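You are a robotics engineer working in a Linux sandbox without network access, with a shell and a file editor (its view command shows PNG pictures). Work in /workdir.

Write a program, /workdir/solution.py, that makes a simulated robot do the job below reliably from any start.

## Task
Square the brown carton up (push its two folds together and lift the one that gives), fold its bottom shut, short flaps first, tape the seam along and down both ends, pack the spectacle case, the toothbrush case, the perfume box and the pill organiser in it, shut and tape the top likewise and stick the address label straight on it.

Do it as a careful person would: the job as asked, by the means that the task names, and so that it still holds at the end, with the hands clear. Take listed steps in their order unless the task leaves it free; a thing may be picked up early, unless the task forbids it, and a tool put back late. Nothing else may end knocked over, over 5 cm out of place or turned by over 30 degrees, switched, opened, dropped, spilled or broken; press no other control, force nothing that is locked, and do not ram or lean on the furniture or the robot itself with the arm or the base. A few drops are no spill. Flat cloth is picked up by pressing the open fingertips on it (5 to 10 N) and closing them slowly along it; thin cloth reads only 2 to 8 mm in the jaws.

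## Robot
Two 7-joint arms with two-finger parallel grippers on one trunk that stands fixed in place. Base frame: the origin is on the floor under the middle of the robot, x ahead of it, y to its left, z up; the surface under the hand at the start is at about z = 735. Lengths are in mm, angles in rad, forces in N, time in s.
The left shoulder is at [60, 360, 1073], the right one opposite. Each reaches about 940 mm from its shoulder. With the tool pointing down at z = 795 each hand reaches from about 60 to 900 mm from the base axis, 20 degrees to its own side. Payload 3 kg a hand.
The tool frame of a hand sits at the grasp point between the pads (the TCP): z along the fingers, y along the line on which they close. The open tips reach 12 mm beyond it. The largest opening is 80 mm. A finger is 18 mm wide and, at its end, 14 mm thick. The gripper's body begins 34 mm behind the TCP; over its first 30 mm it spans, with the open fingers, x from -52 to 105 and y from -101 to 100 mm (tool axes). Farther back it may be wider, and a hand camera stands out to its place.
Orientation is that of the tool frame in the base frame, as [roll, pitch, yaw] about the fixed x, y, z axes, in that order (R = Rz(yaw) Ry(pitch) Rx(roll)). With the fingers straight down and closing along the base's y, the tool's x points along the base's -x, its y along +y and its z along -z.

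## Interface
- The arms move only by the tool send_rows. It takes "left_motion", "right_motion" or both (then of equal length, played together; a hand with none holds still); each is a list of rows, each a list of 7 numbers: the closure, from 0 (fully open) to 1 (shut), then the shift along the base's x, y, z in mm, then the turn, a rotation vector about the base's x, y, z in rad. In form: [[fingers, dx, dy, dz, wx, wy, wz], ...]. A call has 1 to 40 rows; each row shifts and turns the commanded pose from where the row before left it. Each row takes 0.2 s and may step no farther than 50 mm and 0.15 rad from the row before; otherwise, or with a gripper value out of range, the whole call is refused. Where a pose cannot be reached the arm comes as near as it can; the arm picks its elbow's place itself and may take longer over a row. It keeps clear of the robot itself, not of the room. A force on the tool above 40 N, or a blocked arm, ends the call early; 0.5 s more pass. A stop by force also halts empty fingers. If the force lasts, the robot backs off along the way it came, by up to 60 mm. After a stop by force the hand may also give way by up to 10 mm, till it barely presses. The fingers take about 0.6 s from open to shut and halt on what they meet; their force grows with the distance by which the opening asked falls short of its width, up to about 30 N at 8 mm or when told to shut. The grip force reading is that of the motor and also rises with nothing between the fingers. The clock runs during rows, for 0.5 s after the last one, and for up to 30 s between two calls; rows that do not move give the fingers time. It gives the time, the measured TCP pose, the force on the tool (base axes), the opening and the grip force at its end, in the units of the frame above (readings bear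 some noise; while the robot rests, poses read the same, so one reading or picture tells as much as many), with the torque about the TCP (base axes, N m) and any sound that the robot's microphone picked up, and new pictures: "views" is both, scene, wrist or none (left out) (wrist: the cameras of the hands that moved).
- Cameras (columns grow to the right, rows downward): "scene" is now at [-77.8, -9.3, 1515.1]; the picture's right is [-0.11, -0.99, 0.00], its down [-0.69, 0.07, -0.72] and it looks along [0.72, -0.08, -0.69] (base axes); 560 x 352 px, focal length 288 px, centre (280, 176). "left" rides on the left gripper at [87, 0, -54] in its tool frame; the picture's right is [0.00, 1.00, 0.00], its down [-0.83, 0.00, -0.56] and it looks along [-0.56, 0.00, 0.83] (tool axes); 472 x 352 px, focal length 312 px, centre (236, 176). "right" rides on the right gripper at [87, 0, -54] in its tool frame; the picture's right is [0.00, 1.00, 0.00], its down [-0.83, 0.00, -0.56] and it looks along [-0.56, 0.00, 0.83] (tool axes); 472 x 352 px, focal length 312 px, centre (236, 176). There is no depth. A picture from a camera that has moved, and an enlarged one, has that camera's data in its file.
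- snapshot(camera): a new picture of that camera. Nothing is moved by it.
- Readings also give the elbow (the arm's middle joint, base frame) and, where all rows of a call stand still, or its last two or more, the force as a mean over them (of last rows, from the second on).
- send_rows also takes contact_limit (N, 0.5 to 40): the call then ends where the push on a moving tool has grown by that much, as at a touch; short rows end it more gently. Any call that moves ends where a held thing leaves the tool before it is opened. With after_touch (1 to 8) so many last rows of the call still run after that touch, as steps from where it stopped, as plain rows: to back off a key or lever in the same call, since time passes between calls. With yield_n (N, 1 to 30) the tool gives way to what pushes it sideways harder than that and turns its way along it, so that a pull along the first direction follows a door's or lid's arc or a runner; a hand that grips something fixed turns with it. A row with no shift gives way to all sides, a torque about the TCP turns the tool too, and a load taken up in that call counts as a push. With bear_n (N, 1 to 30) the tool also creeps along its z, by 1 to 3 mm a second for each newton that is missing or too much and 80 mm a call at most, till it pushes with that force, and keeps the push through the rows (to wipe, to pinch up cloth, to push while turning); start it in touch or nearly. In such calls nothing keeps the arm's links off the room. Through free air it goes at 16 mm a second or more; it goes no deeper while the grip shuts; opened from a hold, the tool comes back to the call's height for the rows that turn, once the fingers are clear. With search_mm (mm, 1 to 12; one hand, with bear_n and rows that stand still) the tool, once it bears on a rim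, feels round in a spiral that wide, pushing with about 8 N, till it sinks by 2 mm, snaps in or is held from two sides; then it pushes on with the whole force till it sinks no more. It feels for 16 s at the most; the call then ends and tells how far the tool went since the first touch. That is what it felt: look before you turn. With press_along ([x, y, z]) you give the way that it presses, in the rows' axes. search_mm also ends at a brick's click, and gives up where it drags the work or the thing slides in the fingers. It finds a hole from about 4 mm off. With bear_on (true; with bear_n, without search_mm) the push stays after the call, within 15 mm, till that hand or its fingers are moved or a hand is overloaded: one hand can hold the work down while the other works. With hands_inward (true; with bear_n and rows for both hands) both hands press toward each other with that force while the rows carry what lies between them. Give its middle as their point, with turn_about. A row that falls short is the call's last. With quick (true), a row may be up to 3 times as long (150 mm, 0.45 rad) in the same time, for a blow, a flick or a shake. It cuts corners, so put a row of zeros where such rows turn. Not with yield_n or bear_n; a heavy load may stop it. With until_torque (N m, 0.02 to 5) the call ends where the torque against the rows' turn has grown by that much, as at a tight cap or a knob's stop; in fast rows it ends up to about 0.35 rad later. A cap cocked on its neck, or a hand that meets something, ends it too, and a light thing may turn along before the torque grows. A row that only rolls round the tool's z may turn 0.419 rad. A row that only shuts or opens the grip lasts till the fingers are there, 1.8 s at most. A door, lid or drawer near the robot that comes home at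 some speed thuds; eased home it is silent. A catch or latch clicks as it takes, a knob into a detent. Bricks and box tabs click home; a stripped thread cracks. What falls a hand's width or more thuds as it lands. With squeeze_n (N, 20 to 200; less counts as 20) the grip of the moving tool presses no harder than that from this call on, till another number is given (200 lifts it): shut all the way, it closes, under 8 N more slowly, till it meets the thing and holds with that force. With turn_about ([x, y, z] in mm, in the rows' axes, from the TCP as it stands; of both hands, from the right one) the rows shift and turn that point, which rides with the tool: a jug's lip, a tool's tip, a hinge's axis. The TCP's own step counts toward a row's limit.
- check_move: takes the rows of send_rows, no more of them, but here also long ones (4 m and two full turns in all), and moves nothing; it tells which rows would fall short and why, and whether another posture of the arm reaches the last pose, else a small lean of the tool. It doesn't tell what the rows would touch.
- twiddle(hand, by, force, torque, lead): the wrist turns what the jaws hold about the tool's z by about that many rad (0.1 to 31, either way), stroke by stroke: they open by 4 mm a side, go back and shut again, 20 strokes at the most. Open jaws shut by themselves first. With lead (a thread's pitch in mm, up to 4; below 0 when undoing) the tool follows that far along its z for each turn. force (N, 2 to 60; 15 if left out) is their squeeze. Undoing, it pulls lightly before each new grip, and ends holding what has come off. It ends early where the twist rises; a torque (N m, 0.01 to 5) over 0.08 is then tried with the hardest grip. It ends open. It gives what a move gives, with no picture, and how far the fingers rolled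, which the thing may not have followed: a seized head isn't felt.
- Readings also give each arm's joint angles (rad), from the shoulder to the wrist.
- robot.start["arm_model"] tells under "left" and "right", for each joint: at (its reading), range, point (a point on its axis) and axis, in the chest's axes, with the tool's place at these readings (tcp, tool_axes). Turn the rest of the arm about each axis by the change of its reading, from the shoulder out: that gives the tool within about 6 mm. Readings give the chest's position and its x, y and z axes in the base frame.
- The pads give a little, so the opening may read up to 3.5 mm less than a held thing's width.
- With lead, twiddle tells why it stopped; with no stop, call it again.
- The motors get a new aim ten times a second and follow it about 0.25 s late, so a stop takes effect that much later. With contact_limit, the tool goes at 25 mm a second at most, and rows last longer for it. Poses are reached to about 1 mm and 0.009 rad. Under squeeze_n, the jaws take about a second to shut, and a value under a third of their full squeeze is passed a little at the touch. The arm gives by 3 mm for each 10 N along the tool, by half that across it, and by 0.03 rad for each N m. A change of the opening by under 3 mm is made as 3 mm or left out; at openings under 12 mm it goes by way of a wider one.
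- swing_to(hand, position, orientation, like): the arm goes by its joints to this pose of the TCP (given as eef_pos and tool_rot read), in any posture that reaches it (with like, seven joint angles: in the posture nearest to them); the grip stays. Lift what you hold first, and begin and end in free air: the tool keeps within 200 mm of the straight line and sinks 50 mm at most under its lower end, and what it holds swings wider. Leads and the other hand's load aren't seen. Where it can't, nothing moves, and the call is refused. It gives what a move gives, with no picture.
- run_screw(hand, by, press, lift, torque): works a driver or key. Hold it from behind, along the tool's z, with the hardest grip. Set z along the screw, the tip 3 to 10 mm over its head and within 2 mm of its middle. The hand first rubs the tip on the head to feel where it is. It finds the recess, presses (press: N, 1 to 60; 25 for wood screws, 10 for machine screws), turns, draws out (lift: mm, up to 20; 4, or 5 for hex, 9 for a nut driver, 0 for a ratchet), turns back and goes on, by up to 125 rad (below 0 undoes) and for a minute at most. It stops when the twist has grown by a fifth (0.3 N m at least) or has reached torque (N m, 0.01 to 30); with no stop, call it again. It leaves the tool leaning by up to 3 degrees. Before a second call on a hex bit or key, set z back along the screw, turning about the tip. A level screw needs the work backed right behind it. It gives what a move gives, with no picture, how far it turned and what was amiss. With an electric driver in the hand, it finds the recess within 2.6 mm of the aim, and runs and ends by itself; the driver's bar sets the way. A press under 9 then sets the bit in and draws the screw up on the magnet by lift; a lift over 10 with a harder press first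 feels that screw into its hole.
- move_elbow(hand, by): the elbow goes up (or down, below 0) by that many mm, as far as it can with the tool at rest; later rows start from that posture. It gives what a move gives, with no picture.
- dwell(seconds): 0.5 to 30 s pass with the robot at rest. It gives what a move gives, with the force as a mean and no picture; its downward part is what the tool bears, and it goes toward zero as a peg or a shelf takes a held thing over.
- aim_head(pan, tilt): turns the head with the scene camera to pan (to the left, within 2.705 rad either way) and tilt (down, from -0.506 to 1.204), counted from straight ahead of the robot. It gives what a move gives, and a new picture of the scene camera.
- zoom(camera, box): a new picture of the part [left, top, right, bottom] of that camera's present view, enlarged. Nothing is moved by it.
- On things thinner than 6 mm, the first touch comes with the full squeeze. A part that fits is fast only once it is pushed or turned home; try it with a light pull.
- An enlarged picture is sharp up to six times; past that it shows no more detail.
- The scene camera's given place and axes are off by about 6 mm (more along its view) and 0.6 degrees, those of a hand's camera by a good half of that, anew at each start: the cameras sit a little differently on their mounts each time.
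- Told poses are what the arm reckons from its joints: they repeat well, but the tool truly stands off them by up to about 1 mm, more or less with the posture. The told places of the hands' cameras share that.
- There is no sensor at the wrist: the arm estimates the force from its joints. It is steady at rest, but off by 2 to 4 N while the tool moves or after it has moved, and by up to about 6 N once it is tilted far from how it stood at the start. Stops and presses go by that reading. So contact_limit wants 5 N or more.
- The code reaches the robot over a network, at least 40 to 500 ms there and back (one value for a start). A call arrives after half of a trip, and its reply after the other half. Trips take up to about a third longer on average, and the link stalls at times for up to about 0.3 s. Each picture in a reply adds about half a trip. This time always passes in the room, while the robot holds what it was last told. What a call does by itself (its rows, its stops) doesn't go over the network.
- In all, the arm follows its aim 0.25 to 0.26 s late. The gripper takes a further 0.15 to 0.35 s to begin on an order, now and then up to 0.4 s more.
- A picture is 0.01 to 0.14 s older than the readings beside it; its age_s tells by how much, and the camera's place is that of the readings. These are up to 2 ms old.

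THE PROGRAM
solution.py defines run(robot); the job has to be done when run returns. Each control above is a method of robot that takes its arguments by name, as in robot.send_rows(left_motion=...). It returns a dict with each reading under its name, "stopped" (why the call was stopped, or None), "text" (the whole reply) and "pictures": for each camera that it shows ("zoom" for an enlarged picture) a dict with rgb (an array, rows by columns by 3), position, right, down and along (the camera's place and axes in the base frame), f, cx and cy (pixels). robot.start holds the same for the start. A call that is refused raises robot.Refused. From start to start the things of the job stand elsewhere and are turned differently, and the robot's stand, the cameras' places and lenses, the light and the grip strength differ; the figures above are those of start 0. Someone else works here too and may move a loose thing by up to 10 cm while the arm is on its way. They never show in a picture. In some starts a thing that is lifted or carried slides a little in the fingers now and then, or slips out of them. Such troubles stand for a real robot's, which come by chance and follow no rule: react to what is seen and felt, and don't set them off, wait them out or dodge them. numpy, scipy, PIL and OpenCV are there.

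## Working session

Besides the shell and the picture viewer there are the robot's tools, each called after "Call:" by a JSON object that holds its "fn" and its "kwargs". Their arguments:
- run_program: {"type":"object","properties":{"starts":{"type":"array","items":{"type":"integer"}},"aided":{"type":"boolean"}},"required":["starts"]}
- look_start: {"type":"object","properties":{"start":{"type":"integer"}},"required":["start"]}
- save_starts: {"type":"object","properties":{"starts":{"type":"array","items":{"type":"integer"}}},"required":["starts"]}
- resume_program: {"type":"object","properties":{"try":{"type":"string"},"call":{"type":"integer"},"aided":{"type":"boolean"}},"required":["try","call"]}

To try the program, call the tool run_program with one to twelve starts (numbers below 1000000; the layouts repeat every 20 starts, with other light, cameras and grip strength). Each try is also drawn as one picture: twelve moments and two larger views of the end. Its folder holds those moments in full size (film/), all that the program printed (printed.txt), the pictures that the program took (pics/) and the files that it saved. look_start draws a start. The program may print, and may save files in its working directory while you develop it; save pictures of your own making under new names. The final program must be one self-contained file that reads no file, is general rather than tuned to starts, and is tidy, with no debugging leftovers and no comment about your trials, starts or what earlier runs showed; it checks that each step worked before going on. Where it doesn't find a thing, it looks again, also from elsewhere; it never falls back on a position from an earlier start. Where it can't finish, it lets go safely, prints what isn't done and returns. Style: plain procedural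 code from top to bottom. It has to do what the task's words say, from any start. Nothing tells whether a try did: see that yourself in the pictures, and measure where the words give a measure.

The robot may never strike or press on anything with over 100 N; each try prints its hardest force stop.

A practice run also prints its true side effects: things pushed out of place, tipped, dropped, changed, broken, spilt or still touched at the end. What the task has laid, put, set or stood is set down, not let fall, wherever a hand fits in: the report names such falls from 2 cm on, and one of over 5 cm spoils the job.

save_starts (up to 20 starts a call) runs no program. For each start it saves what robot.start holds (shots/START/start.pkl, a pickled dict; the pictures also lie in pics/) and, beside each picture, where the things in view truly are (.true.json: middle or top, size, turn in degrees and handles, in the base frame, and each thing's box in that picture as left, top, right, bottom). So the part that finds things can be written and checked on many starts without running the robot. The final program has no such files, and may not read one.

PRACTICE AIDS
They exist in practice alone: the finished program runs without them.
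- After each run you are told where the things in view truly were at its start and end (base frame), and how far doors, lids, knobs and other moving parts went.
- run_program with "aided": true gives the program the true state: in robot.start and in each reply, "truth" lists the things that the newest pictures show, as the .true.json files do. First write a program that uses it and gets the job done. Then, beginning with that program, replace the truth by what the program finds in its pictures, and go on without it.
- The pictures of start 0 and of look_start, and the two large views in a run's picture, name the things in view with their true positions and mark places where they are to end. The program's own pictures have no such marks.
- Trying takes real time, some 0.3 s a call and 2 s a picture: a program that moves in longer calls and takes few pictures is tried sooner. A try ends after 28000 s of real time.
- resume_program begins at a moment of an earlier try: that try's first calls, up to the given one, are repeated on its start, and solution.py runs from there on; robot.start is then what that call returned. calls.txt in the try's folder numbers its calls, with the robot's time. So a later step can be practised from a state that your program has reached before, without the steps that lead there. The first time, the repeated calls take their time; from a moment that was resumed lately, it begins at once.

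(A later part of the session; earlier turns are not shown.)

Call:
{"fn": "run_program", "kwargs": {"starts": [136,137,138,139,140,141,142,143,144,145,146,147]}}

```text
start 136: the program ran to its end; ended at 981 s after 516 calls; force stops 0; side effects: none; picture: runs/148_start136/film.png
truly, at the start (base frame, mm): brown carton middle [737.0, 53.0, 737.0], turned -90.0 degrees; spectacle case middle [622.0, 313.0, 752.0], turned -88.0 degrees; brown carton inside top [692.0, 53.0, 823.0], turned -90.0 degrees; toothbrush case middle [692.0, -372.0, 748.0], turned -92.0 degrees; perfume box middle [729.0, 304.0, 753.0], turned 129.0 degrees; pill organiser middle [603.0, -428.0, 746.0], turned 126.0 degrees; address label middle [837.0, 313.0, 810.0], turned -90.0 degrees; brown carton right bottom flap middle [647.0, -152.0, 740.0], turned to -0.0 degrees (shut 90.0, open 0.0); brown carton back bottom flap middle [643.0, -117.0, 747.0], turned to 0.0 degrees (shut 90.0, open 0.0); brown carton left bottom flap middle [647.0, 88.0, 744.0], turned to 0.0 degrees (shut 90.0, open 0.0); brown carton back wall middle [737.0, -117.0, 747.0], turned to 178.0 degrees (shut 90.0, open 0.0); brown carton front bottom flap middle [643.0, 53.0, 737.0], turned to 0.0 degrees (shut 90.0, open 0.0); brown carton left wall middle [737.0, 88.0, 744.0], turned to 2.0 degrees (shut 90.0, open 0.0); label feeder middle [863.0, 313.0, 772.0], turned -90.0 degrees; brown carton back top flap middle [831.0, -117.0, 747.0], turned to 0.0 degrees (shut 90.0, open 0.0); brown carton left top flap middle [827.0, 88.0, 744.0], turned to 0.0 degrees (shut 90.0, open 0.0)
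truly, at the end (base frame, mm): brown carton middle [755.0, 27.0, 787.0], turned -50.0 degrees; address label middle [654.0, -56.0, 840.0], turned -140.0 degrees
truly, parts that move: brown carton right bottom flap turns from 90 (shut) to 0 (open) degrees: -0 at the start, -0 to 92.8 on the way, 89.7 at the end; brown carton back bottom flap turns from 90 (shut) to 0 (open) degrees: 0 at the start, -0.1 to 90.3 on the way, 90 at the end; brown carton left bottom flap turns from 90 (shut) to 0 (open) degrees: 0 at the start, 0 to 98.4 on the way, 89.7 at the end; brown carton back wall turns from 90 (shut) to 0 (open) degrees: 178 at the start, 50.7 to 178 on the way, 90.1 at the end; brown carton front bottom flap turns from 90 (shut) to 0 (open) degrees: 0 at the start, -1.5 to 90.3 on the way, 90 at the end; brown carton left wall turns from 90 (shut) to 0 (open) degrees: 2 at the start, 2 to 129.3 on the way, 89.9 at the end; brown carton back top flap turns from 90 (shut) to 0 (open) degrees: 0 at the start, -70 to 90.3 on the way, 90.2 at the end; brown carton left top flap turns from 90 (shut) to 0 (open) degrees: 0 at the start, -0.1 to 95.6 on the way, 89.9 at the end
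The carton is packed, taped and labelled.

start 137: the program ran to its end; ended at 587 s after 306 calls; force stops 0; side effects: none; picture: runs/148_start137/film.png
truly, at the start (base frame, mm): brown carton middle [671.0, 37.0, 737.0], turned -75.0 degrees; spectacle case middle [600.0, 315.0, 752.0], turned -87.0 degrees; brown carton inside top [628.0, 25.0, 823.0], turned -75.0 degrees; toothbrush case middle [694.0, -362.0, 748.0], turned -98.0 degrees; perfume box middle [745.0, 358.0, 753.0], turned -38.0 degrees; pill organiser middle [601.0, -351.0, 746.0], turned -98.0 degrees; address label middle [886.0, 332.0, 810.0], turned -92.0 degrees; brown carton back bottom flap middle [623.0, -151.0, 747.0], turned to 0.0 degrees (shut 90.0, open 0.0); brown carton back wall middle [714.0, -128.0, 747.0], turned to 178.0 degrees (shut 90.0, open 0.0); brown carton back top flap middle [805.0, -104.0, 747.0], turned to 0.0 degrees (shut 90.0, open 0.0); brown carton front bottom flap middle [580.0, 13.0, 737.0], turned to 0.0 degrees (shut 90.0, open 0.0); brown carton left bottom flap middle [575.0, 48.0, 744.0], turned to 0.0 degrees (shut 90.0, open 0.0); brown carton left wall middle [662.0, 71.0, 744.0], turned to 2.0 degrees (shut 90.0, open 0.0); brown carton front top flap middle [762.0, 61.0, 737.0], turned to 0.0 degrees (shut 90.0, open 0.0); brown carton left top flap middle [749.0, 94.0, 744.0], turned to 0.0 degrees (shut 90.0, open 0.0); red tape gun middle [871.0, -427.0, 764.0], turned -81.0 degrees
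truly, at the end (base frame, mm): brown carton middle [749.0, -55.0, 787.0], turned -121.0 degrees; spectacle case middle [716.0, -22.0, 759.0], turned 57.0 degrees; brown carton inside top [675.0, -10.0, 743.0], turned -121.0 degrees; toothbrush case middle [700.0, -474.0, 748.0], turned -98.0 degrees; perfume box middle [639.0, 24.0, 759.0], turned 58.0 degrees; pill organiser middle [601.0, -351.0, 746.0], turned -98.0 degrees; address label middle [886.0, 332.0, 810.0], turned -92.0 degrees
truly, parts that move: brown carton back bottom flap turns from 90 (shut) to 0 (open) degrees: 0 at the start, -0.1 to 90.3 on the way, 90.2 at the end; brown carton back wall turns from 90 (shut) to 0 (open) degrees: 178 at the start, 50.9 to 178 on the way, 90.1 at the end; brown carton back top flap turns from 90 (shut) to 0 (open) degrees: 0 at the start, -68.9 to 2.5 on the way, -61.1 at the end; brown carton front bottom flap turns from 90 (shut) to 0 (open) degrees: 0 at the start, -1.5 to 90.3 on the way, 90.2 at the end; brown carton left bottom flap turns from 90 (shut) to 0 (open) degrees: 0 at the start, 0 to 97.6 on the way, 89.9 at the end; brown carton left wall turns from 90 (shut) to 0 (open) degrees: 2 at the start, 2 to 129.1 on the way, 89.9 at the end; brown carton front top flap turns from 90 (shut) to 0 (open) degrees: 0 at the start, -68 to 1.7 on the way, -64.1 at the end; brown carton left top flap turns from 90 (shut) to 0 (open) degrees: 0 at the start, 0 to 0 on the way, -0 at the end
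Trying again, because the wall leaves the right arm no room
Trying again, because the wall leaves the right arm no room
Trying again, because the wall leaves the right arm no room
Stopping, because the wall leaves the right arm no room
Not done: pack the toothbrush case; pack the pill organiser; fold the top shut; tape the top; lay the label on; press the label down straight; put the tape gun back

start 138: the program ran to its end; ended at 1027 s after 519 calls; force stops 0; side effects: none; picture: runs/148_start138/film.png
truly, at the start (base frame, mm): brown carton middle [684.0, 21.0, 737.0], turned -76.0 degrees; spectacle case middle [659.0, 221.0, 752.0], turned -175.0 degrees; brown carton inside top [640.0, 10.0, 823.0], turned -76.0 degrees; toothbrush case middle [705.0, -421.0, 748.0], turned 69.0 degrees; perfume box middle [638.0, 381.0, 753.0], turned 96.0 degrees; pill organiser middle [597.0, -389.0, 746.0], turned -77.0 degrees; address label middle [840.0, 323.0, 810.0], turned -104.0 degrees; brown carton back bottom flap middle [635.0, -167.0, 747.0], turned to 0.0 degrees (shut 90.0, open 0.0); brown carton back wall middle [726.0, -143.0, 747.0], turned to 178.0 degrees (shut 90.0, open 0.0); brown carton front bottom flap middle [593.0, -2.0, 737.0], turned to 0.0 degrees (shut 90.0, open 0.0); brown carton back top flap middle [817.0, -120.0, 747.0], turned to 0.0 degrees (shut 90.0, open 0.0); brown carton left bottom flap middle [588.0, 33.0, 744.0], turned to 0.0 degrees (shut 90.0, open 0.0); brown carton left wall middle [675.0, 55.0, 744.0], turned to 2.0 degrees (shut 90.0, open 0.0); red tape gun middle [866.0, -427.0, 764.0], turned -102.0 degrees; brown carton left top flap middle [762.0, 77.0, 744.0], turned to 0.0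 degrees (shut 90.0, open 0.0); brown carton front top flap middle [775.0, 44.0, 737.0], turned to 0.0 degrees (shut 90.0, open 0.0)
truly, at the end (base frame, mm): brown carton middle [755.0, 20.0, 787.0], turned -50.0 degrees; address label middle [653.0, -64.0, 840.0], turned -141.0 degrees
truly, parts that move: brown carton back bottom flap turns from 90 (shut) to 0 (open) degrees: 0 at the start, -0.8 to 90.3 on the way, 90 at the end; brown carton back wall turns from 90 (shut) to 0 (open) degrees: 178 at the start, 50.4 to 178 on the way, 90.1 at the end; brown carton front bottom flap turns from 90 (shut) to 0 (open) degrees: 0 at the start, -1.1 to 90.3 on the way, 90 at the end; brown carton back top flap turns from 90 (shut) to 0 (open) degrees: 0 at the start, -71.4 to 90.3 on the way, 90.2 at the end; brown carton left bottom flap turns from 90 (shut) to 0 (open) degrees: 0 at the start, 0 to 99 on the way, 89.7 at the end; brown carton left wall turns from 90 (shut) to 0 (open) degrees: 2 at the start, 2 to 129.6 on the way, 89.9 at the end; brown carton left top flap turns from 90 (shut) to 0 (open) degrees: 0 at the start, 0 to 95.4 on the way, 89.9 at the end; brown carton front top flap turns from 90 (shut) to 0 (open) degrees: 0 at the start, -69.1 to 90.3 on the way, 90.2 at the end
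The carton is packed, taped and labelled.

start 139: the program ran to its end; ended at 1074 s after 572 calls; force stops 0; side effects: none; picture: runs/148_start139/film.png
truly, at the start (base frame, mm): spectacle case middle [617.0, 146.0, 752.0], turned -92.0 degrees; brown carton inside top [678.0, -71.0, 823.0], turned -96.0 degrees; toothbrush case middle [732.0, -461.0, 748.0], turned -107.0 degrees; perfume box middle [752.0, 290.0, 753.0], turned -64.0 degrees; pill organiser middle [619.0, -421.0, 746.0], turned 76.0 degrees; address label middle [878.0, 208.0, 810.0], turned -106.0 degrees; brown carton back bottom flap middle [612.0, -235.0, 747.0], turned to 0.0 degrees (shut 90.0, open 0.0); brown carton back wall middle [705.0, -245.0, 747.0], turned to 178.0 degrees (shut 90.0, open 0.0); brown carton front bottom flap middle [629.0, -66.0, 737.0], turned to 0.0 degrees (shut 90.0, open 0.0); brown carton back top flap middle [799.0, -254.0, 747.0], turned to 0.0 degrees (shut 90.0, open 0.0); brown carton left bottom flap middle [637.0, -32.0, 744.0], turned to 0.0 degrees (shut 90.0, open 0.0)
truly, at the end (base frame, mm): brown carton middle [758.0, -48.0, 787.0], turned -53.0 degrees; address label middle [652.0, -124.0, 840.0], turned -142.0 degrees
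truly, parts that move: brown carton back bottom flap turns from 90 (shut) to 0 (open) degrees: 0 at the start, -0.1 to 90.3 on the way, 90 at the end; brown carton back wall turns from 90 (shut) to 0 (open) degrees: 178 at the start, 59.8 to 178 on the way, 90.2 at the end; brown carton front bottom flap turns from 90 (shut) to 0 (open) degrees: 0 at the start, -1.5 to 90.3 on the way, 90 at the end; brown carton back top flap turns from 90 (shut) to 0 (open) degrees: 0 at the start, -71.2 to 90.3 on the way, 90.2 at the end; brown carton left bottom flap turns from 90 (shut) to 0 (open) degrees: 0 at the start, 0 to 99 on the way, 89.7 at the end; brown carton left wall turns from 90 (shut) to 0 (open) degrees: 2 at the start, 2 to 120.2 on the way, 89.8 at the end; brown carton left top flap turns from 90 (shut) to 0 (open) degrees: 0 at the start, 0 to 94.1 on the way, 89.9 at the end; brown carton front top flap turns from 90 (shut) to 0 (open) degrees: 0 at the start, -68.1 to 90.3 on the way, 90.2 at the end
Trying again, because the fingers missed the pill organiser
The carton is packed, taped and labelled.

start 140: the program ran to its end; ended at 1324 s after 556 calls; force stops 0; side effects: none; picture: runs/148_start140/film.png
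truly, at the start (base frame, mm): brown carton middle [703.0, -30.0, 737.0], turned -99.0 degrees; spectacle case middle [616.0, 215.0, 752.0], turned -89.0 degrees; brown carton inside top [659.0, -24.0, 823.0], turned -99.0 degrees; toothbrush case middle [669.0, -424.0, 748.0], turned -88.0 degrees; perfume box middle [706.0, 298.0, 753.0], turned -166.0 degrees; pill organiser middle [606.0, -430.0, 746.0], turned 81.0 degrees; address label middle [848.0, 165.0, 810.0], turned -89.0 degrees; brown carton back bottom flap middle [585.0, -184.0, 747.0], turned to 0.0 degrees (shut 90.0, open 0.0); brown carton left bottom flap middle [619.0, 18.0, 744.0], turned to 0.0 degrees (shut 90.0, open 0.0); brown carton left wall middle [708.0, 4.0, 744.0], turned to 2.0 degrees (shut 90.0, open 0.0); brown carton back wall middle [678.0, -198.0, 747.0], turned to 178.0 degrees (shut 90.0, open 0.0); label feeder middle [874.0, 165.0, 772.0], turned -89.0 degrees; brown carton front bottom flap middle [610.0, -16.0, 737.0], turned to 0.0 degrees (shut 90.0, open 0.0); brown carton left top flap middle [797.0, -9.0, 744.0], turned to 0.0 degrees (shut 90.0, open 0.0); brown carton back top flap middle [770.0, -212.0, 747.0], turned to 0.0 degrees (shut 90.0, open 0.0); brown carton front top flap middle [796.0, -44.0, 737.0], turned to 0.0 degrees (shut 90.0, open 0.0)
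truly, at the end (base frame, mm): brown carton middle [758.0, -46.0, 787.0], turned -52.0 degrees; address label middle [652.0, -125.0, 840.0], turned -143.0 degrees
truly, parts that move: brown carton back bottom flap turns from 90 (shut) to 0 (open) degrees: 0 at the start, -1.2 to 90.3 on the way, 90 at the end; brown carton left bottom flap turns from 90 (shut) to 0 (open) degrees: 0 at the start, 0 to 99.4 on the way, 89.7 at the end; brown carton left wall turns from 90 (shut) to 0 (open) degrees: 2 at the start, 2 to 129.4 on the way, 89.8 at the end; brown carton back wall turns from 90 (shut) to 0 (open) degrees: 178 at the start, 50.6 to 178 on the way, 90.2 at the end; brown carton front bottom flap turns from 90 (shut) to 0 (open) degrees: 0 at the start, -1.4 to 90.3 on the way, 90 at the end; brown carton left top flap turns from 90 (shut) to 0 (open) degrees: 0 at the start, 0 to 96.6 on the way, 89.9 at the end; brown carton back top flap turns from 90 (shut) to 0 (open) degrees: 0 at the start, -70.6 to 90.3 on the way, 90.2 at the end; brown carton front top flap turns from 90 (shut) to 0 (open) degrees: 0 at the start, -70 to 90.3 on the way, 90.1 at the end
Trying again, because a move was stopped: stopped in row 5 (right hand): the held thing left the tool; the commanded pose is now the measured one
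Trying again, because a move was stopped: stopped in row 5 (right hand): the held thing left the tool; the commanded pose is now the measured one
The carton is packed, taped and labelled.

start 141: the program ran to its end; ended at 1079 s after 571 calls; force stops 0; side effects: none; picture: runs/148_start141/film.png
truly, at the start (base frame, mm): brown carton middle [689.0, 52.0, 737.0], turned -82.0 degrees; spectacle case middle [638.0, 292.0, 752.0], turned -79.0 degrees; brown carton inside top [645.0, 46.0, 823.0], turned -82.0 degrees; toothbrush case middle [706.0, -333.0, 748.0], turned -93.0 degrees; perfume box middle [745.0, 278.0, 753.0], turned 81.0 degrees; pill organiser middle [620.0, -339.0, 746.0], turned 113.0 degrees; address label middle [872.0, 321.0, 810.0], turned -108.0 degrees; brown carton back bottom flap middle [619.0, -129.0, 747.0], turned to 0.0 degrees (shut 90.0, open 0.0); brown carton left bottom flap middle [595.0, 74.0, 744.0], turned to 0.0 degrees (shut 90.0, open 0.0); brown carton left wall middle [684.0, 87.0, 744.0], turned to 2.0 degrees (shut 90.0, open 0.0); brown carton back wall middle [712.0, -116.0, 747.0], turned to 178.0 degrees (shut 90.0, open 0.0); brown carton front bottom flap middle [596.0, 39.0, 737.0], turned to 0.0 degrees (shut 90.0, open 0.0); brown carton left top flap middle [773.0, 99.0, 744.0], turned to 0.0 degrees (shut 90.0, open 0.0); brown carton back top flap middle [805.0, -103.0, 747.0], turned to 0.0 degrees (shut 90.0, open 0.0); red tape gun middle [830.0, -394.0, 764.0], turned -89.0 degrees
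truly, at the end (base frame, mm): brown carton middle [754.0, 27.0, 787.0], turned -51.0 degrees; address label middle [653.0, -58.0, 840.0], turned -141.0 degrees
truly, parts that move: brown carton back bottom flap turns from 90 (shut) to 0 (open) degrees: 0 at the start, 0 to 90.3 on the way, 90 at the end; brown carton left bottom flap turns from 90 (shut) to 0 (open) degrees: 0 at the start, 0 to 97.4 on the way, 89.7 at the end; brown carton left wall turns from 90 (shut) to 0 (open) degrees: 2 at the start, 2 to 129.5 on the way, 89.9 at the end; brown carton back wall turns from 90 (shut) to 0 (open) degrees: 178 at the start, 50.5 to 178 on the way, 90.1 at the end; brown carton front bottom flap turns from 90 (shut) to 0 (open) degrees: 0 at the start, -1.1 to 90.3 on the way, 90 at the end; brown carton left top flap turns from 90 (shut) to 0 (open) degrees: 0 at the start, -0.2 to 94.4 on the way, 89.9 at the end; brown carton back top flap turns from 90 (shut) to 0 (open) degrees: 0 at the start, -70.1 to 90.3 on the way, 90.2 at the end; brown carton front top flap turns from 90 (shut) to 0 (open) degrees: 0 at the start, -66.6 to 90.3 on the way, 90.2 at the end
Trying again, because the tape gun does not sit in the fingers as it should
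Trying again, because a move was stopped: stopped in row 5 (left hand): the held thing left the tool; the commanded pose is now the measured one
The carton is packed, taped and labelled.

start 142: the program ran to its end; ended at 1119 s after 537 calls; force stops 0; side effects: none; picture: runs/148_start142/film.png
truly, at the start (base frame, mm): spectacle case middle [678.0, 262.0, 752.0], turned -82.0 degrees; brown carton inside top [655.0, 3.0, 823.0], turned -77.0 degrees; toothbrush case middle [794.0, -379.0, 748.0], turned -77.0 degrees; perfume box middle [797.0, 283.0, 753.0], turned 127.0 degrees; pill organiser middle [706.0, -405.0, 746.0], turned 109.0 degrees; address label middle [898.0, 250.0, 810.0], turned -89.0 degrees; brown carton back bottom flap middle [646.0, -173.0, 747.0], turned to 0.0 degrees (shut 90.0, open 0.0); brown carton back wall middle [737.0, -152.0, 747.0], turned to 178.0 degrees (shut 90.0, open 0.0); brown carton front bottom flap middle [607.0, -8.0, 737.0], turned to 0.0 degrees (shut 90.0, open 0.0); brown carton left bottom flap middle [603.0, 27.0, 744.0], turned to 0.0 degrees (shut 90.0, open 0.0); brown carton back top flap middle [829.0, -130.0, 747.0], turned to 0.0 degrees (shut 90.0, open 0.0); brown carton left wall middle [690.0, 48.0, 744.0], turned to 2.0 degrees (shut 90.0, open 0.0)
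truly, at the end (base frame, mm): brown carton middle [758.0, -30.0, 787.0], turned -53.0 degrees; address label middle [653.0, -109.0, 840.0], turned -143.0 degrees
truly, parts that move: brown carton back bottom flap turns from 90 (shut) to 0 (open) degrees: 0 at the start, 0 to 90.3 on the way, 90 at the end; brown carton back wall turns from 90 (shut) to 0 (open) degrees: 178 at the start, 45 to 178 on the way, 90.2 at the end; brown carton front bottom flap turns from 90 (shut) to 0 (open) degrees: 0 at the start, -1.4 to 90.3 on the way, 90 at the end; brown carton left bottom flap turns from 90 (shut) to 0 (open) degrees: 0 at the start, -0.1 to 97.9 on the way, 89.7 at the end; brown carton back top flap turns from 90 (shut) to 0 (open) degrees: 0 at the start, -70.4 to 90.3 on the way, 90.2 at the end; brown carton left wall turns from 90 (shut) to 0 (open) degrees: 2 at the start, 2 to 135 on the way, 89.8 at the end; brown carton left top flap turns from 90 (shut) to 0 (open) degrees: 0 at the start, -2.8 to 95.5 on the way, 89.9 at the end; brown carton front top flap turns from 90 (shut) to 0 (open) degrees: 0 at the start, -66.8 to 90.3 on the way, 90.2 at the end
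The carton is packed, taped and labelled.

start 143: the program ran to its end; ended at 1280 s after 568 calls; force stops 0; side effects: none; picture: runs/148_start143/film.png
truly, at the start (base frame, mm): brown carton middle [737.0, 53.0, 737.0], turned -90.0 degrees; spectacle case middle [622.0, 313.0, 752.0], turned -88.0 degrees; brown carton inside top [692.0, 53.0, 823.0], turned -90.0 degrees; toothbrush case middle [692.0, -372.0, 748.0], turned -92.0 degrees; perfume box middle [723.0, 221.0, 753.0], turned -14.0 degrees; pill organiser middle [617.0, -357.0, 746.0], turned -93.0 degrees; address label middle [837.0, 313.0, 810.0], turned -90.0 degrees; brown carton right bottom flap middle [647.0, -152.0, 740.0], turned to -0.0 degrees (shut 90.0, open 0.0); brown carton back bottom flap middle [643.0, -117.0, 747.0], turned to 0.0 degrees (shut 90.0, open 0.0); brown carton left bottom flap middle [647.0, 88.0, 744.0], turned to 0.0 degrees (shut 90.0, open 0.0); brown carton back wall middle [737.0, -117.0, 747.0], turned to 178.0 degrees (shut 90.0, open 0.0); brown carton front bottom flap middle [643.0, 53.0, 737.0], turned to 0.0 degrees (shut 90.0, open 0.0); brown carton left wall middle [737.0, 88.0, 744.0], turned to 2.0 degrees (shut 90.0, open 0.0); brown carton back top flap middle [831.0, -117.0, 747.0], turned to 0.0 degrees (shut 90.0, open 0.0); red tape gun middle [846.0, -396.0, 764.0], turned -80.0 degrees; label feeder middle [863.0, 313.0, 772.0], turned -90.0 degrees
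truly, at the end (base frame, mm): brown carton middle [756.0, 29.0, 787.0], turned -50.0 degrees; address label middle [654.0, -54.0, 840.0], turned -141.0 degrees
truly, parts that move: brown carton right bottom flap turns from 90 (shut) to 0 (open) degrees: -0 at the start, -0 to 93.2 on the way, 89.7 at the end; brown carton back bottom flap turns from 90 (shut) to 0 (open) degrees: 0 at the start, -0.4 to 90.3 on the way, 90 at the end; brown carton left bottom flap turns from 90 (shut) to 0 (open) degrees: 0 at the start, 0 to 98.9 on the way, 89.7 at the end; brown carton back wall turns from 90 (shut) to 0 (open) degrees: 178 at the start, 51 to 178 on the way, 90.2 at the end; brown carton front bottom flap turns from 90 (shut) to 0 (open) degrees: 0 at the start, -0.6 to 90.3 on the way, 90 at the end; brown carton left wall turns from 90 (shut) to 0 (open) degrees: 2 at the start, 2 to 129 on the way, 89.8 at the end; brown carton back top flap turns from 90 (shut) to 0 (open) degrees: 0 at the start, -70.2 to 90.3 on the way, 90 at the end; brown carton left top flap turns from 90 (shut) to 0 (open) degrees: 0 at the start, -0.2 to 95.5 on the way, 89.8 at the end
Trying again, because a move was stopped: stopped in row 9 (left hand): the arm was blocked (hand on something outside); the commanded pose is now the measured one
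The carton is packed, taped and labelled.

start 144: the program ran to its end; ended at 1027 s after 528 calls; force stops 0; side effects: none; picture: runs/148_start144/film.png
truly, at the start (base frame, mm): brown carton middle [705.0, 61.0, 737.0], turned -91.0 degrees; spectacle case middle [610.0, 357.0, 752.0], turned -79.0 degrees; brown carton inside top [660.0, 62.0, 823.0], turned -91.0 degrees; toothbrush case middle [692.0, -372.0, 748.0], turned -92.0 degrees; perfume box middle [723.0, 288.0, 753.0], turned -150.0 degrees; pill organiser middle [628.0, -419.0, 746.0], turned -95.0 degrees; address label middle [882.0, 314.0, 810.0], turned -84.0 degrees; brown carton back bottom flap middle [607.0, -107.0, 747.0], turned to 0.0 degrees (shut 90.0, open 0.0); brown carton back wall middle [701.0, -109.0, 747.0], turned to 178.0 degrees (shut 90.0, open 0.0); brown carton left bottom flap middle [616.0, 98.0, 744.0], turned to 0.0 degrees (shut 90.0, open 0.0); brown carton left wall middle [706.0, 96.0, 744.0], turned to 2.0 degrees (shut 90.0, open 0.0); brown carton front bottom flap middle [611.0, 63.0, 737.0], turned to 0.0 degrees (shut 90.0, open 0.0); brown carton back top flap middle [795.0, -111.0, 747.0], turned to 0.0 degrees (shut 90.0, open 0.0); brown carton left top flap middle [796.0, 94.0, 744.0], turned to 0.0 degrees (shut 90.0, open 0.0); brown carton front top flap middle [799.0, 59.0, 737.0], turned to 0.0 degrees (shut 90.0, open 0.0); label feeder middle [908.0, 316.0, 772.0], turned -84.0 degrees
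truly, at the end (base frame, mm): brown carton middle [754.0, 26.0, 787.0], turned -50.0 degrees; address label middle [653.0, -60.0, 840.0], turned -140.0 degrees
truly, parts that move: brown carton back bottom flap turns from 90 (shut) to 0 (open) degrees: 0 at the start, -1.2 to 90.3 on the way, 90 at the end; brown carton back wall turns from 90 (shut) to 0 (open) degrees: 178 at the start, 60.7 to 178 on the way, 90 at the end; brown carton left bottom flap turns from 90 (shut) to 0 (open) degrees: 0 at the start, 0 to 99 on the way, 89.7 at the end; brown carton left wall turns from 90 (shut) to 0 (open) degrees: 2 at the start, 2 to 119.3 on the way, 90 at the end; brown carton front bottom flap turns from 90 (shut) to 0 (open) degrees: 0 at the start, -1.4 to 90.3 on the way, 90 at the end; brown carton back top flap turns from 90 (shut) to 0 (open) degrees: 0 at the start, -70.2 to 90.3 on the way, 90.2 at the end; brown carton left top flap turns from 90 (shut) to 0 (open) degrees: 0 at the start, -0.3 to 96.6 on the way, 89.9 at the end; brown carton front top flap turns from 90 (shut) to 0 (open) degrees: 0 at the start, -70.3 to 90.3 on the way, 90.2 at the end
The carton is packed, taped and labelled.

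start 145: the program ran to its end; ended at 1021 s after 538 calls; force stops 0; side effects: none; picture: runs/148_start145/film.png
truly, at the start (base frame, mm): brown carton middle [659.0, 58.0, 737.0], turned -89.0 degrees; spectacle case middle [626.0, 357.0, 752.0], turned -88.0 degrees; brown carton inside top [614.0, 57.0, 823.0], turned -89.0 degrees; toothbrush case middle [686.0, -412.0, 748.0], turned 80.0 degrees; perfume box middle [719.0, 303.0, 753.0], turned -91.0 degrees; pill organiser middle [605.0, -299.0, 746.0], turned -81.0 degrees; address label middle [820.0, 357.0, 810.0], turned -109.0 degrees; brown carton back bottom flap middle [569.0, -114.0, 747.0], turned to 0.0 degrees (shut 90.0, open 0.0); brown carton back wall middle [663.0, -111.0, 747.0], turned to 178.0 degrees (shut 90.0, open 0.0); brown carton front bottom flap middle [565.0, 56.0, 737.0], turned to 0.0 degrees (shut 90.0, open 0.0); brown carton left bottom flap middle [568.0, 92.0, 744.0], turned to 0.0 degrees (shut 90.0, open 0.0); brown carton back top flap middle [756.0, -109.0, 747.0], turned to 0.0 degrees (shut 90.0, open 0.0); brown carton left wall middle [658.0, 93.0, 744.0], turned to 2.0 degrees (shut 90.0, open 0.0); brown carton left top flap middle [748.0, 95.0, 744.0], turned to 0.0 degrees (shut 90.0, open 0.0); brown carton front top flap middle [753.0, 60.0, 737.0], turned to 0.0 degrees (shut 90.0, open 0.0); label feeder middle [844.0, 349.0, 772.0], turned -109.0 degrees
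truly, at the end (base frame, mm): brown carton middle [756.0, 22.0, 787.0], turned -51.0 degrees; address label middle [656.0, -58.0, 840.0], turned -141.0 degrees
truly, parts that move: brown carton back bottom flap turns from 90 (shut) to 0 (open) degrees: 0 at the start, -0.8 to 90.3 on the way, 90 at the end; brown carton back wall turns from 90 (shut) to 0 (open) degrees: 178 at the start, 51 to 178 on the way, 90.1 at the end; brown carton front bottom flap turns from 90 (shut) to 0 (open) degrees: 0 at the start, -0.9 to 90.3 on the way, 90 at the end; brown carton left bottom flap turns from 90 (shut) to 0 (open) degrees: 0 at the start, 0 to 98.1 on the way, 89.7 at the end; brown carton back top flap turns from 90 (shut) to 0 (open) degrees: 0 at the start, -71.3 to 90.3 on the way, 90.2 at the end; brown carton left wall turns from 90 (shut) to 0 (open) degrees: 2 at the start, 2 to 129 on the way, 89.9 at the end; brown carton left top flap turns from 90 (shut) to 0 (open) degrees: 0 at the start, -0.2 to 94.8 on the way, 89.9 at the end; brown carton front top flap turns from 90 (shut) to 0 (open) degrees: 0 at the start, -69.4 to 90.3 on the way, 90.2 at the end
The carton is packed, taped and labelled.

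start 146: the program ran to its end; ended at 100 s after 73 calls; force stops 0; side effects: none; picture: runs/148_start146/film.png
truly, at the start (base frame, mm): brown carton middle [702.0, -13.0, 737.0], turned -76.0 degrees; spectacle case middle [710.0, 220.0, 752.0], turned -112.0 degrees; brown carton inside top [658.0, -24.0, 823.0], turned -76.0 degrees; toothbrush case middle [742.0, -467.0, 748.0], turned -99.0 degrees; perfume box middle [781.0, 355.0, 753.0], turned -163.0 degrees; pill organiser middle [658.0, -460.0, 746.0], turned 71.0 degrees; address label middle [888.0, 249.0, 810.0], turned -80.0 degrees; brown carton back bottom flap middle [652.0, -200.0, 747.0], turned to 0.0 degrees (shut 90.0, open 0.0); brown carton back wall middle [743.0, -178.0, 747.0], turned to 178.0 degrees (shut 90.0, open 0.0); brown carton back top flap middle [834.0, -155.0, 747.0], turned to 0.0 degrees (shut 90.0, open 0.0); brown carton left bottom flap middle [606.0, -1.0, 744.0], turned to 0.0 degrees (shut 90.0, open 0.0); brown carton front bottom flap middle [611.0, -36.0, 737.0], turned to 0.0 degrees (shut 90.0, open 0.0); brown carton left wall middle [693.0, 21.0, 744.0], turned to 2.0 degrees (shut 90.0, open 0.0); red tape gun middle [915.0, -475.0, 764.0], turned -95.0 degrees; brown carton left top flap middle [780.0, 43.0, 744.0], turned to 0.0 degrees (shut 90.0, open 0.0)
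truly, at the end (base frame, mm): brown carton middle [643.0, -42.0, 885.0], turned -84.0 degrees; spectacle case middle [710.0, 220.0, 752.0], turned -112.0 degrees; brown carton inside top [687.0, -38.0, 798.0], turned -84.0 degrees; toothbrush case middle [742.0, -467.0, 748.0], turned -99.0 degrees; perfume box middle [781.0, 355.0, 753.0], turned -163.0 degrees; pill organiser middle [658.0, -460.0, 746.0], turned 71.0 degrees; address label middle [888.0, 249.0, 810.0], turned -80.0 degrees
truly, parts that move: brown carton back bottom flap turns from 90 (shut) to 0 (open) degrees: 0 at the start, 0 to 0.9 on the way, 0.9 at the end; brown carton back wall turns from 90 (shut) to 0 (open) degrees: 178 at the start, 52.7 to 178 on the way, 121.9 at the end; brown carton back top flap turns from 90 (shut) to 0 (open) degrees: 0 at the start, 0 to 0.8 on the way, 0.6 at the end; brown carton left bottom flap turns from 90 (shut) to 0 (open) degrees: 0 at the start, -0.1 to 0 on the way, -0.1 at the end; brown carton front bottom flap turns from 90 (shut) to 0 (open) degrees: 0 at the start, 0 to 0.2 on the way, 0.2 at the end; brown carton left wall turns from 90 (shut) to 0 (open) degrees: 2 at the start, 2 to 127.3 on the way, 58.1 at the end; brown carton left top flap turns from 90 (shut) to 0 (open) degrees: 0 at the start, 0 to 0.1 on the way, 0.1 at the end; brown carton front top flap turns from 90 (shut) to 0 (open) degrees: 0 at the start, 0 to 1.3 on the way, 1.3 at the end
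Trying again, because the carton does not stand as it should
Stopping, because the carton does not stand as it should
Not done: square the carton up; bend the short bottom flaps in; fold the bottom shut; tape the bottom; turn the carton over; spread the top flaps; pack the spectacle case; pack the perfume box; pack the toothbrush case; pack the pill organiser; fold the top shut; tape the top; lay the label on; press the label down straight; put the tape gun back

start 147: the program ran to its end; ended at 957 s after 505 calls; force stops 0; side effects: none; picture: runs/148_start147/film.png
truly, at the start (base frame, mm): brown carton middle [737.0, -47.0, 737.0], turned -90.0 degrees; spectacle case middle [641.0, 293.0, 752.0], turned -9.0 degrees; brown carton inside top [692.0, -47.0, 823.0], turned -90.0 degrees; toothbrush case middle [705.0, -534.0, 748.0], turned -80.0 degrees; perfume box middle [734.0, 127.0, 753.0], turned 114.0 degrees; pill organiser middle [622.0, -515.0, 746.0], turned -107.0 degrees; address label middle [837.0, 213.0, 810.0], turned -90.0 degrees; brown carton back bottom flap middle [643.0, -217.0, 747.0], turned to 0.0 degrees (shut 90.0, open 0.0); brown carton back wall middle [737.0, -217.0, 747.0], turned to 178.0 degrees (shut 90.0, open 0.0); label feeder middle [863.0, 213.0, 772.0], turned -90.0 degrees; brown carton back top flap middle [831.0, -217.0, 747.0], turned to 0.0 degrees (shut 90.0, open 0.0); brown carton left bottom flap middle [647.0, -12.0, 744.0], turned to 0.0 degrees (shut 90.0, open 0.0); brown carton front bottom flap middle [643.0, -47.0, 737.0], turned to 0.0 degrees (shut 90.0, open 0.0); brown carton left wall middle [737.0, -12.0, 744.0], turned to 2.0 degrees (shut 90.0, open 0.0); brown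 carton left top flap middle [827.0, -12.0, 744.0], turned to 0.0 degrees (shut 90.0, open 0.0); red tape gun middle [846.0, -496.0, 764.0], turned -80.0 degrees
truly, at the end (base frame, mm): brown carton middle [760.0, -62.0, 787.0], turned -56.0 degrees; address label middle [650.0, -136.0, 840.0], turned -145.0 degrees
truly, parts that move: brown carton back bottom flap turns from 90 (shut) to 0 (open) degrees: 0 at the start, -1.2 to 90.3 on the way, 90 at the end; brown carton back wall turns from 90 (shut) to 0 (open) degrees: 178 at the start, 50.9 to 178 on the way, 90.1 at the end; brown carton back top flap turns from 90 (shut) to 0 (open) degrees: 0 at the start, -71.3 to 90.3 on the way, 90.2 at the end; brown carton left bottom flap turns from 90 (shut) to 0 (open) degrees: 0 at the start, 0 to 99.3 on the way, 89.7 at the end; brown carton front bottom flap turns from 90 (shut) to 0 (open) degrees: 0 at the start, -1.5 to 90.3 on the way, 90 at the end; brown carton left wall turns from 90 (shut) to 0 (open) degrees: 2 at the start, 2 to 129.1 on the way, 89.9 at the end; brown carton left top flap turns from 90 (shut) to 0 (open) degrees: 0 at the start, 0 to 95.3 on the way, 89.9 at the end; brown carton front top flap turns from 90 (shut) to 0 (open) degrees: 0 at the start, -70.3 to 90.3 on the way, 90.2 at the end
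The carton is packed, taped and labelled.
```

View /workdir/runs/148_start146/film.png

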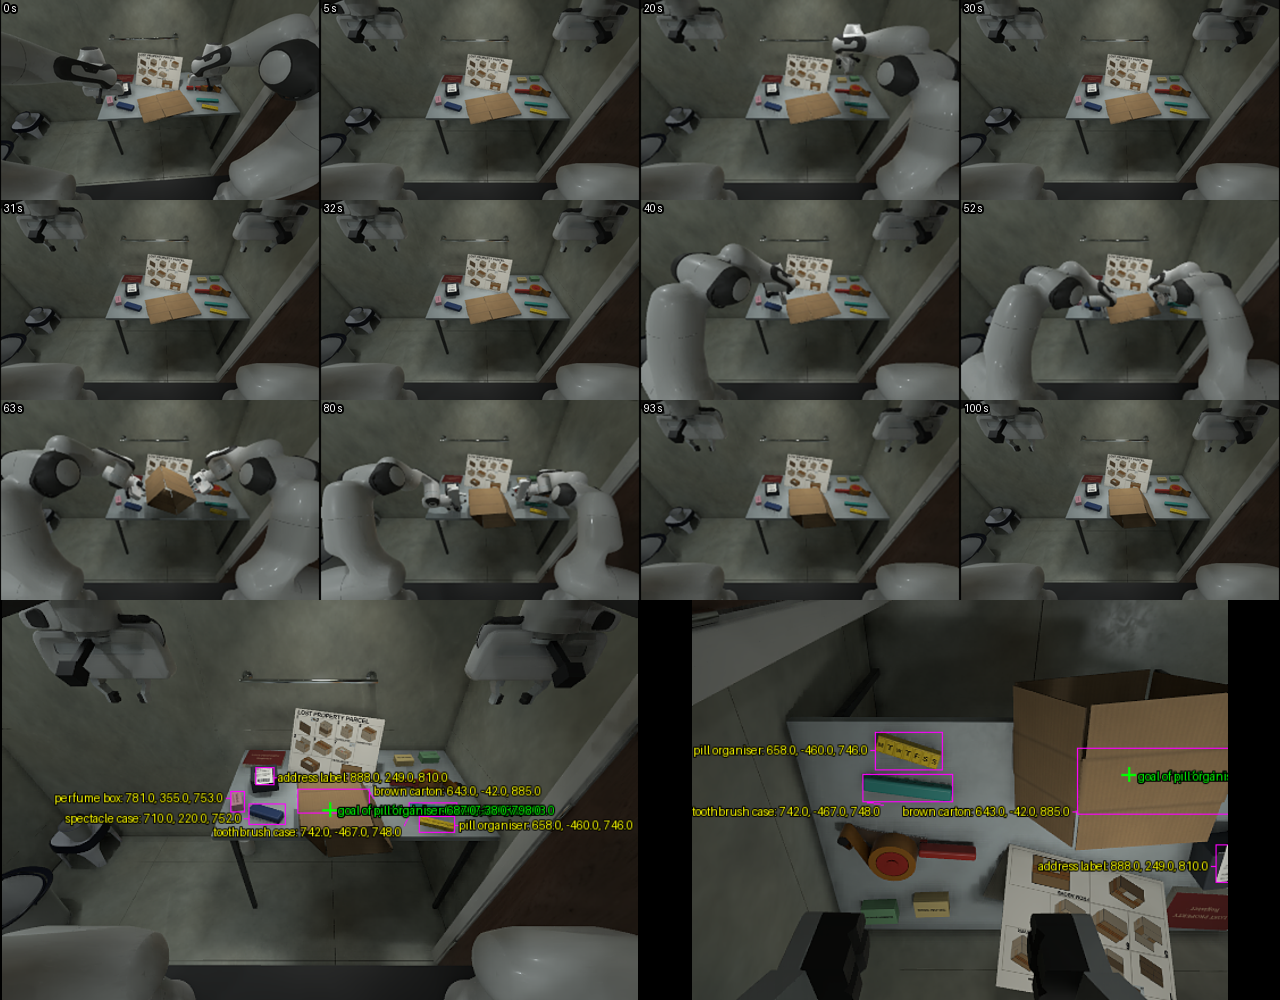

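```bash
cd /workdir && cp solution.py /tmp/solution_148.py && cp -r src /tmp/src_c18 && cut -c1-200 runs/148_start146/calls.txt | tail -32; ls runs/148_start146/pics | tail -12
```

```text
42 45.2 s zoom
43 45.3 s snapshot
44 45.5 s snapshot
45 46.8 s send_rows
46 52.2 s send_rows
47 53.2 s send_rows
48 54.6 s send_rows
49 57.6 s send_rows
50 59.4 s send_rows
51 63.1 s send_rows
52 66.3 s send_rows
53 70.9 s send_rows
54 74.3 s send_rows
55 75.9 s send_rows
56 80.5 s send_rows
57 81.9 s send_rows
58 85.0 s swing_to
59 88.1 s swing_to
60 88.2 s zoom
61 88.7 s zoom
62 90.7 s send_rows
63 91.5 s send_rows
64 91.6 s zoom
65 92.1 s zoom
66 92.5 s zoom
67 93.0 s zoom
68 93.4 s zoom
69 95.9 s zoom
70 96.1 s zoom
71 96.6 s zoom
72 98.8 s send_rows
73 99.6 s send_rows
077_zoom.json
077_zoom.png
078_zoom.json
078_zoom.png
079_zoom.json
079_zoom.png
081_zoom.json
081_zoom.png
082_zoom.json
082_zoom.png
083_zoom.json
083_zoom.png
```

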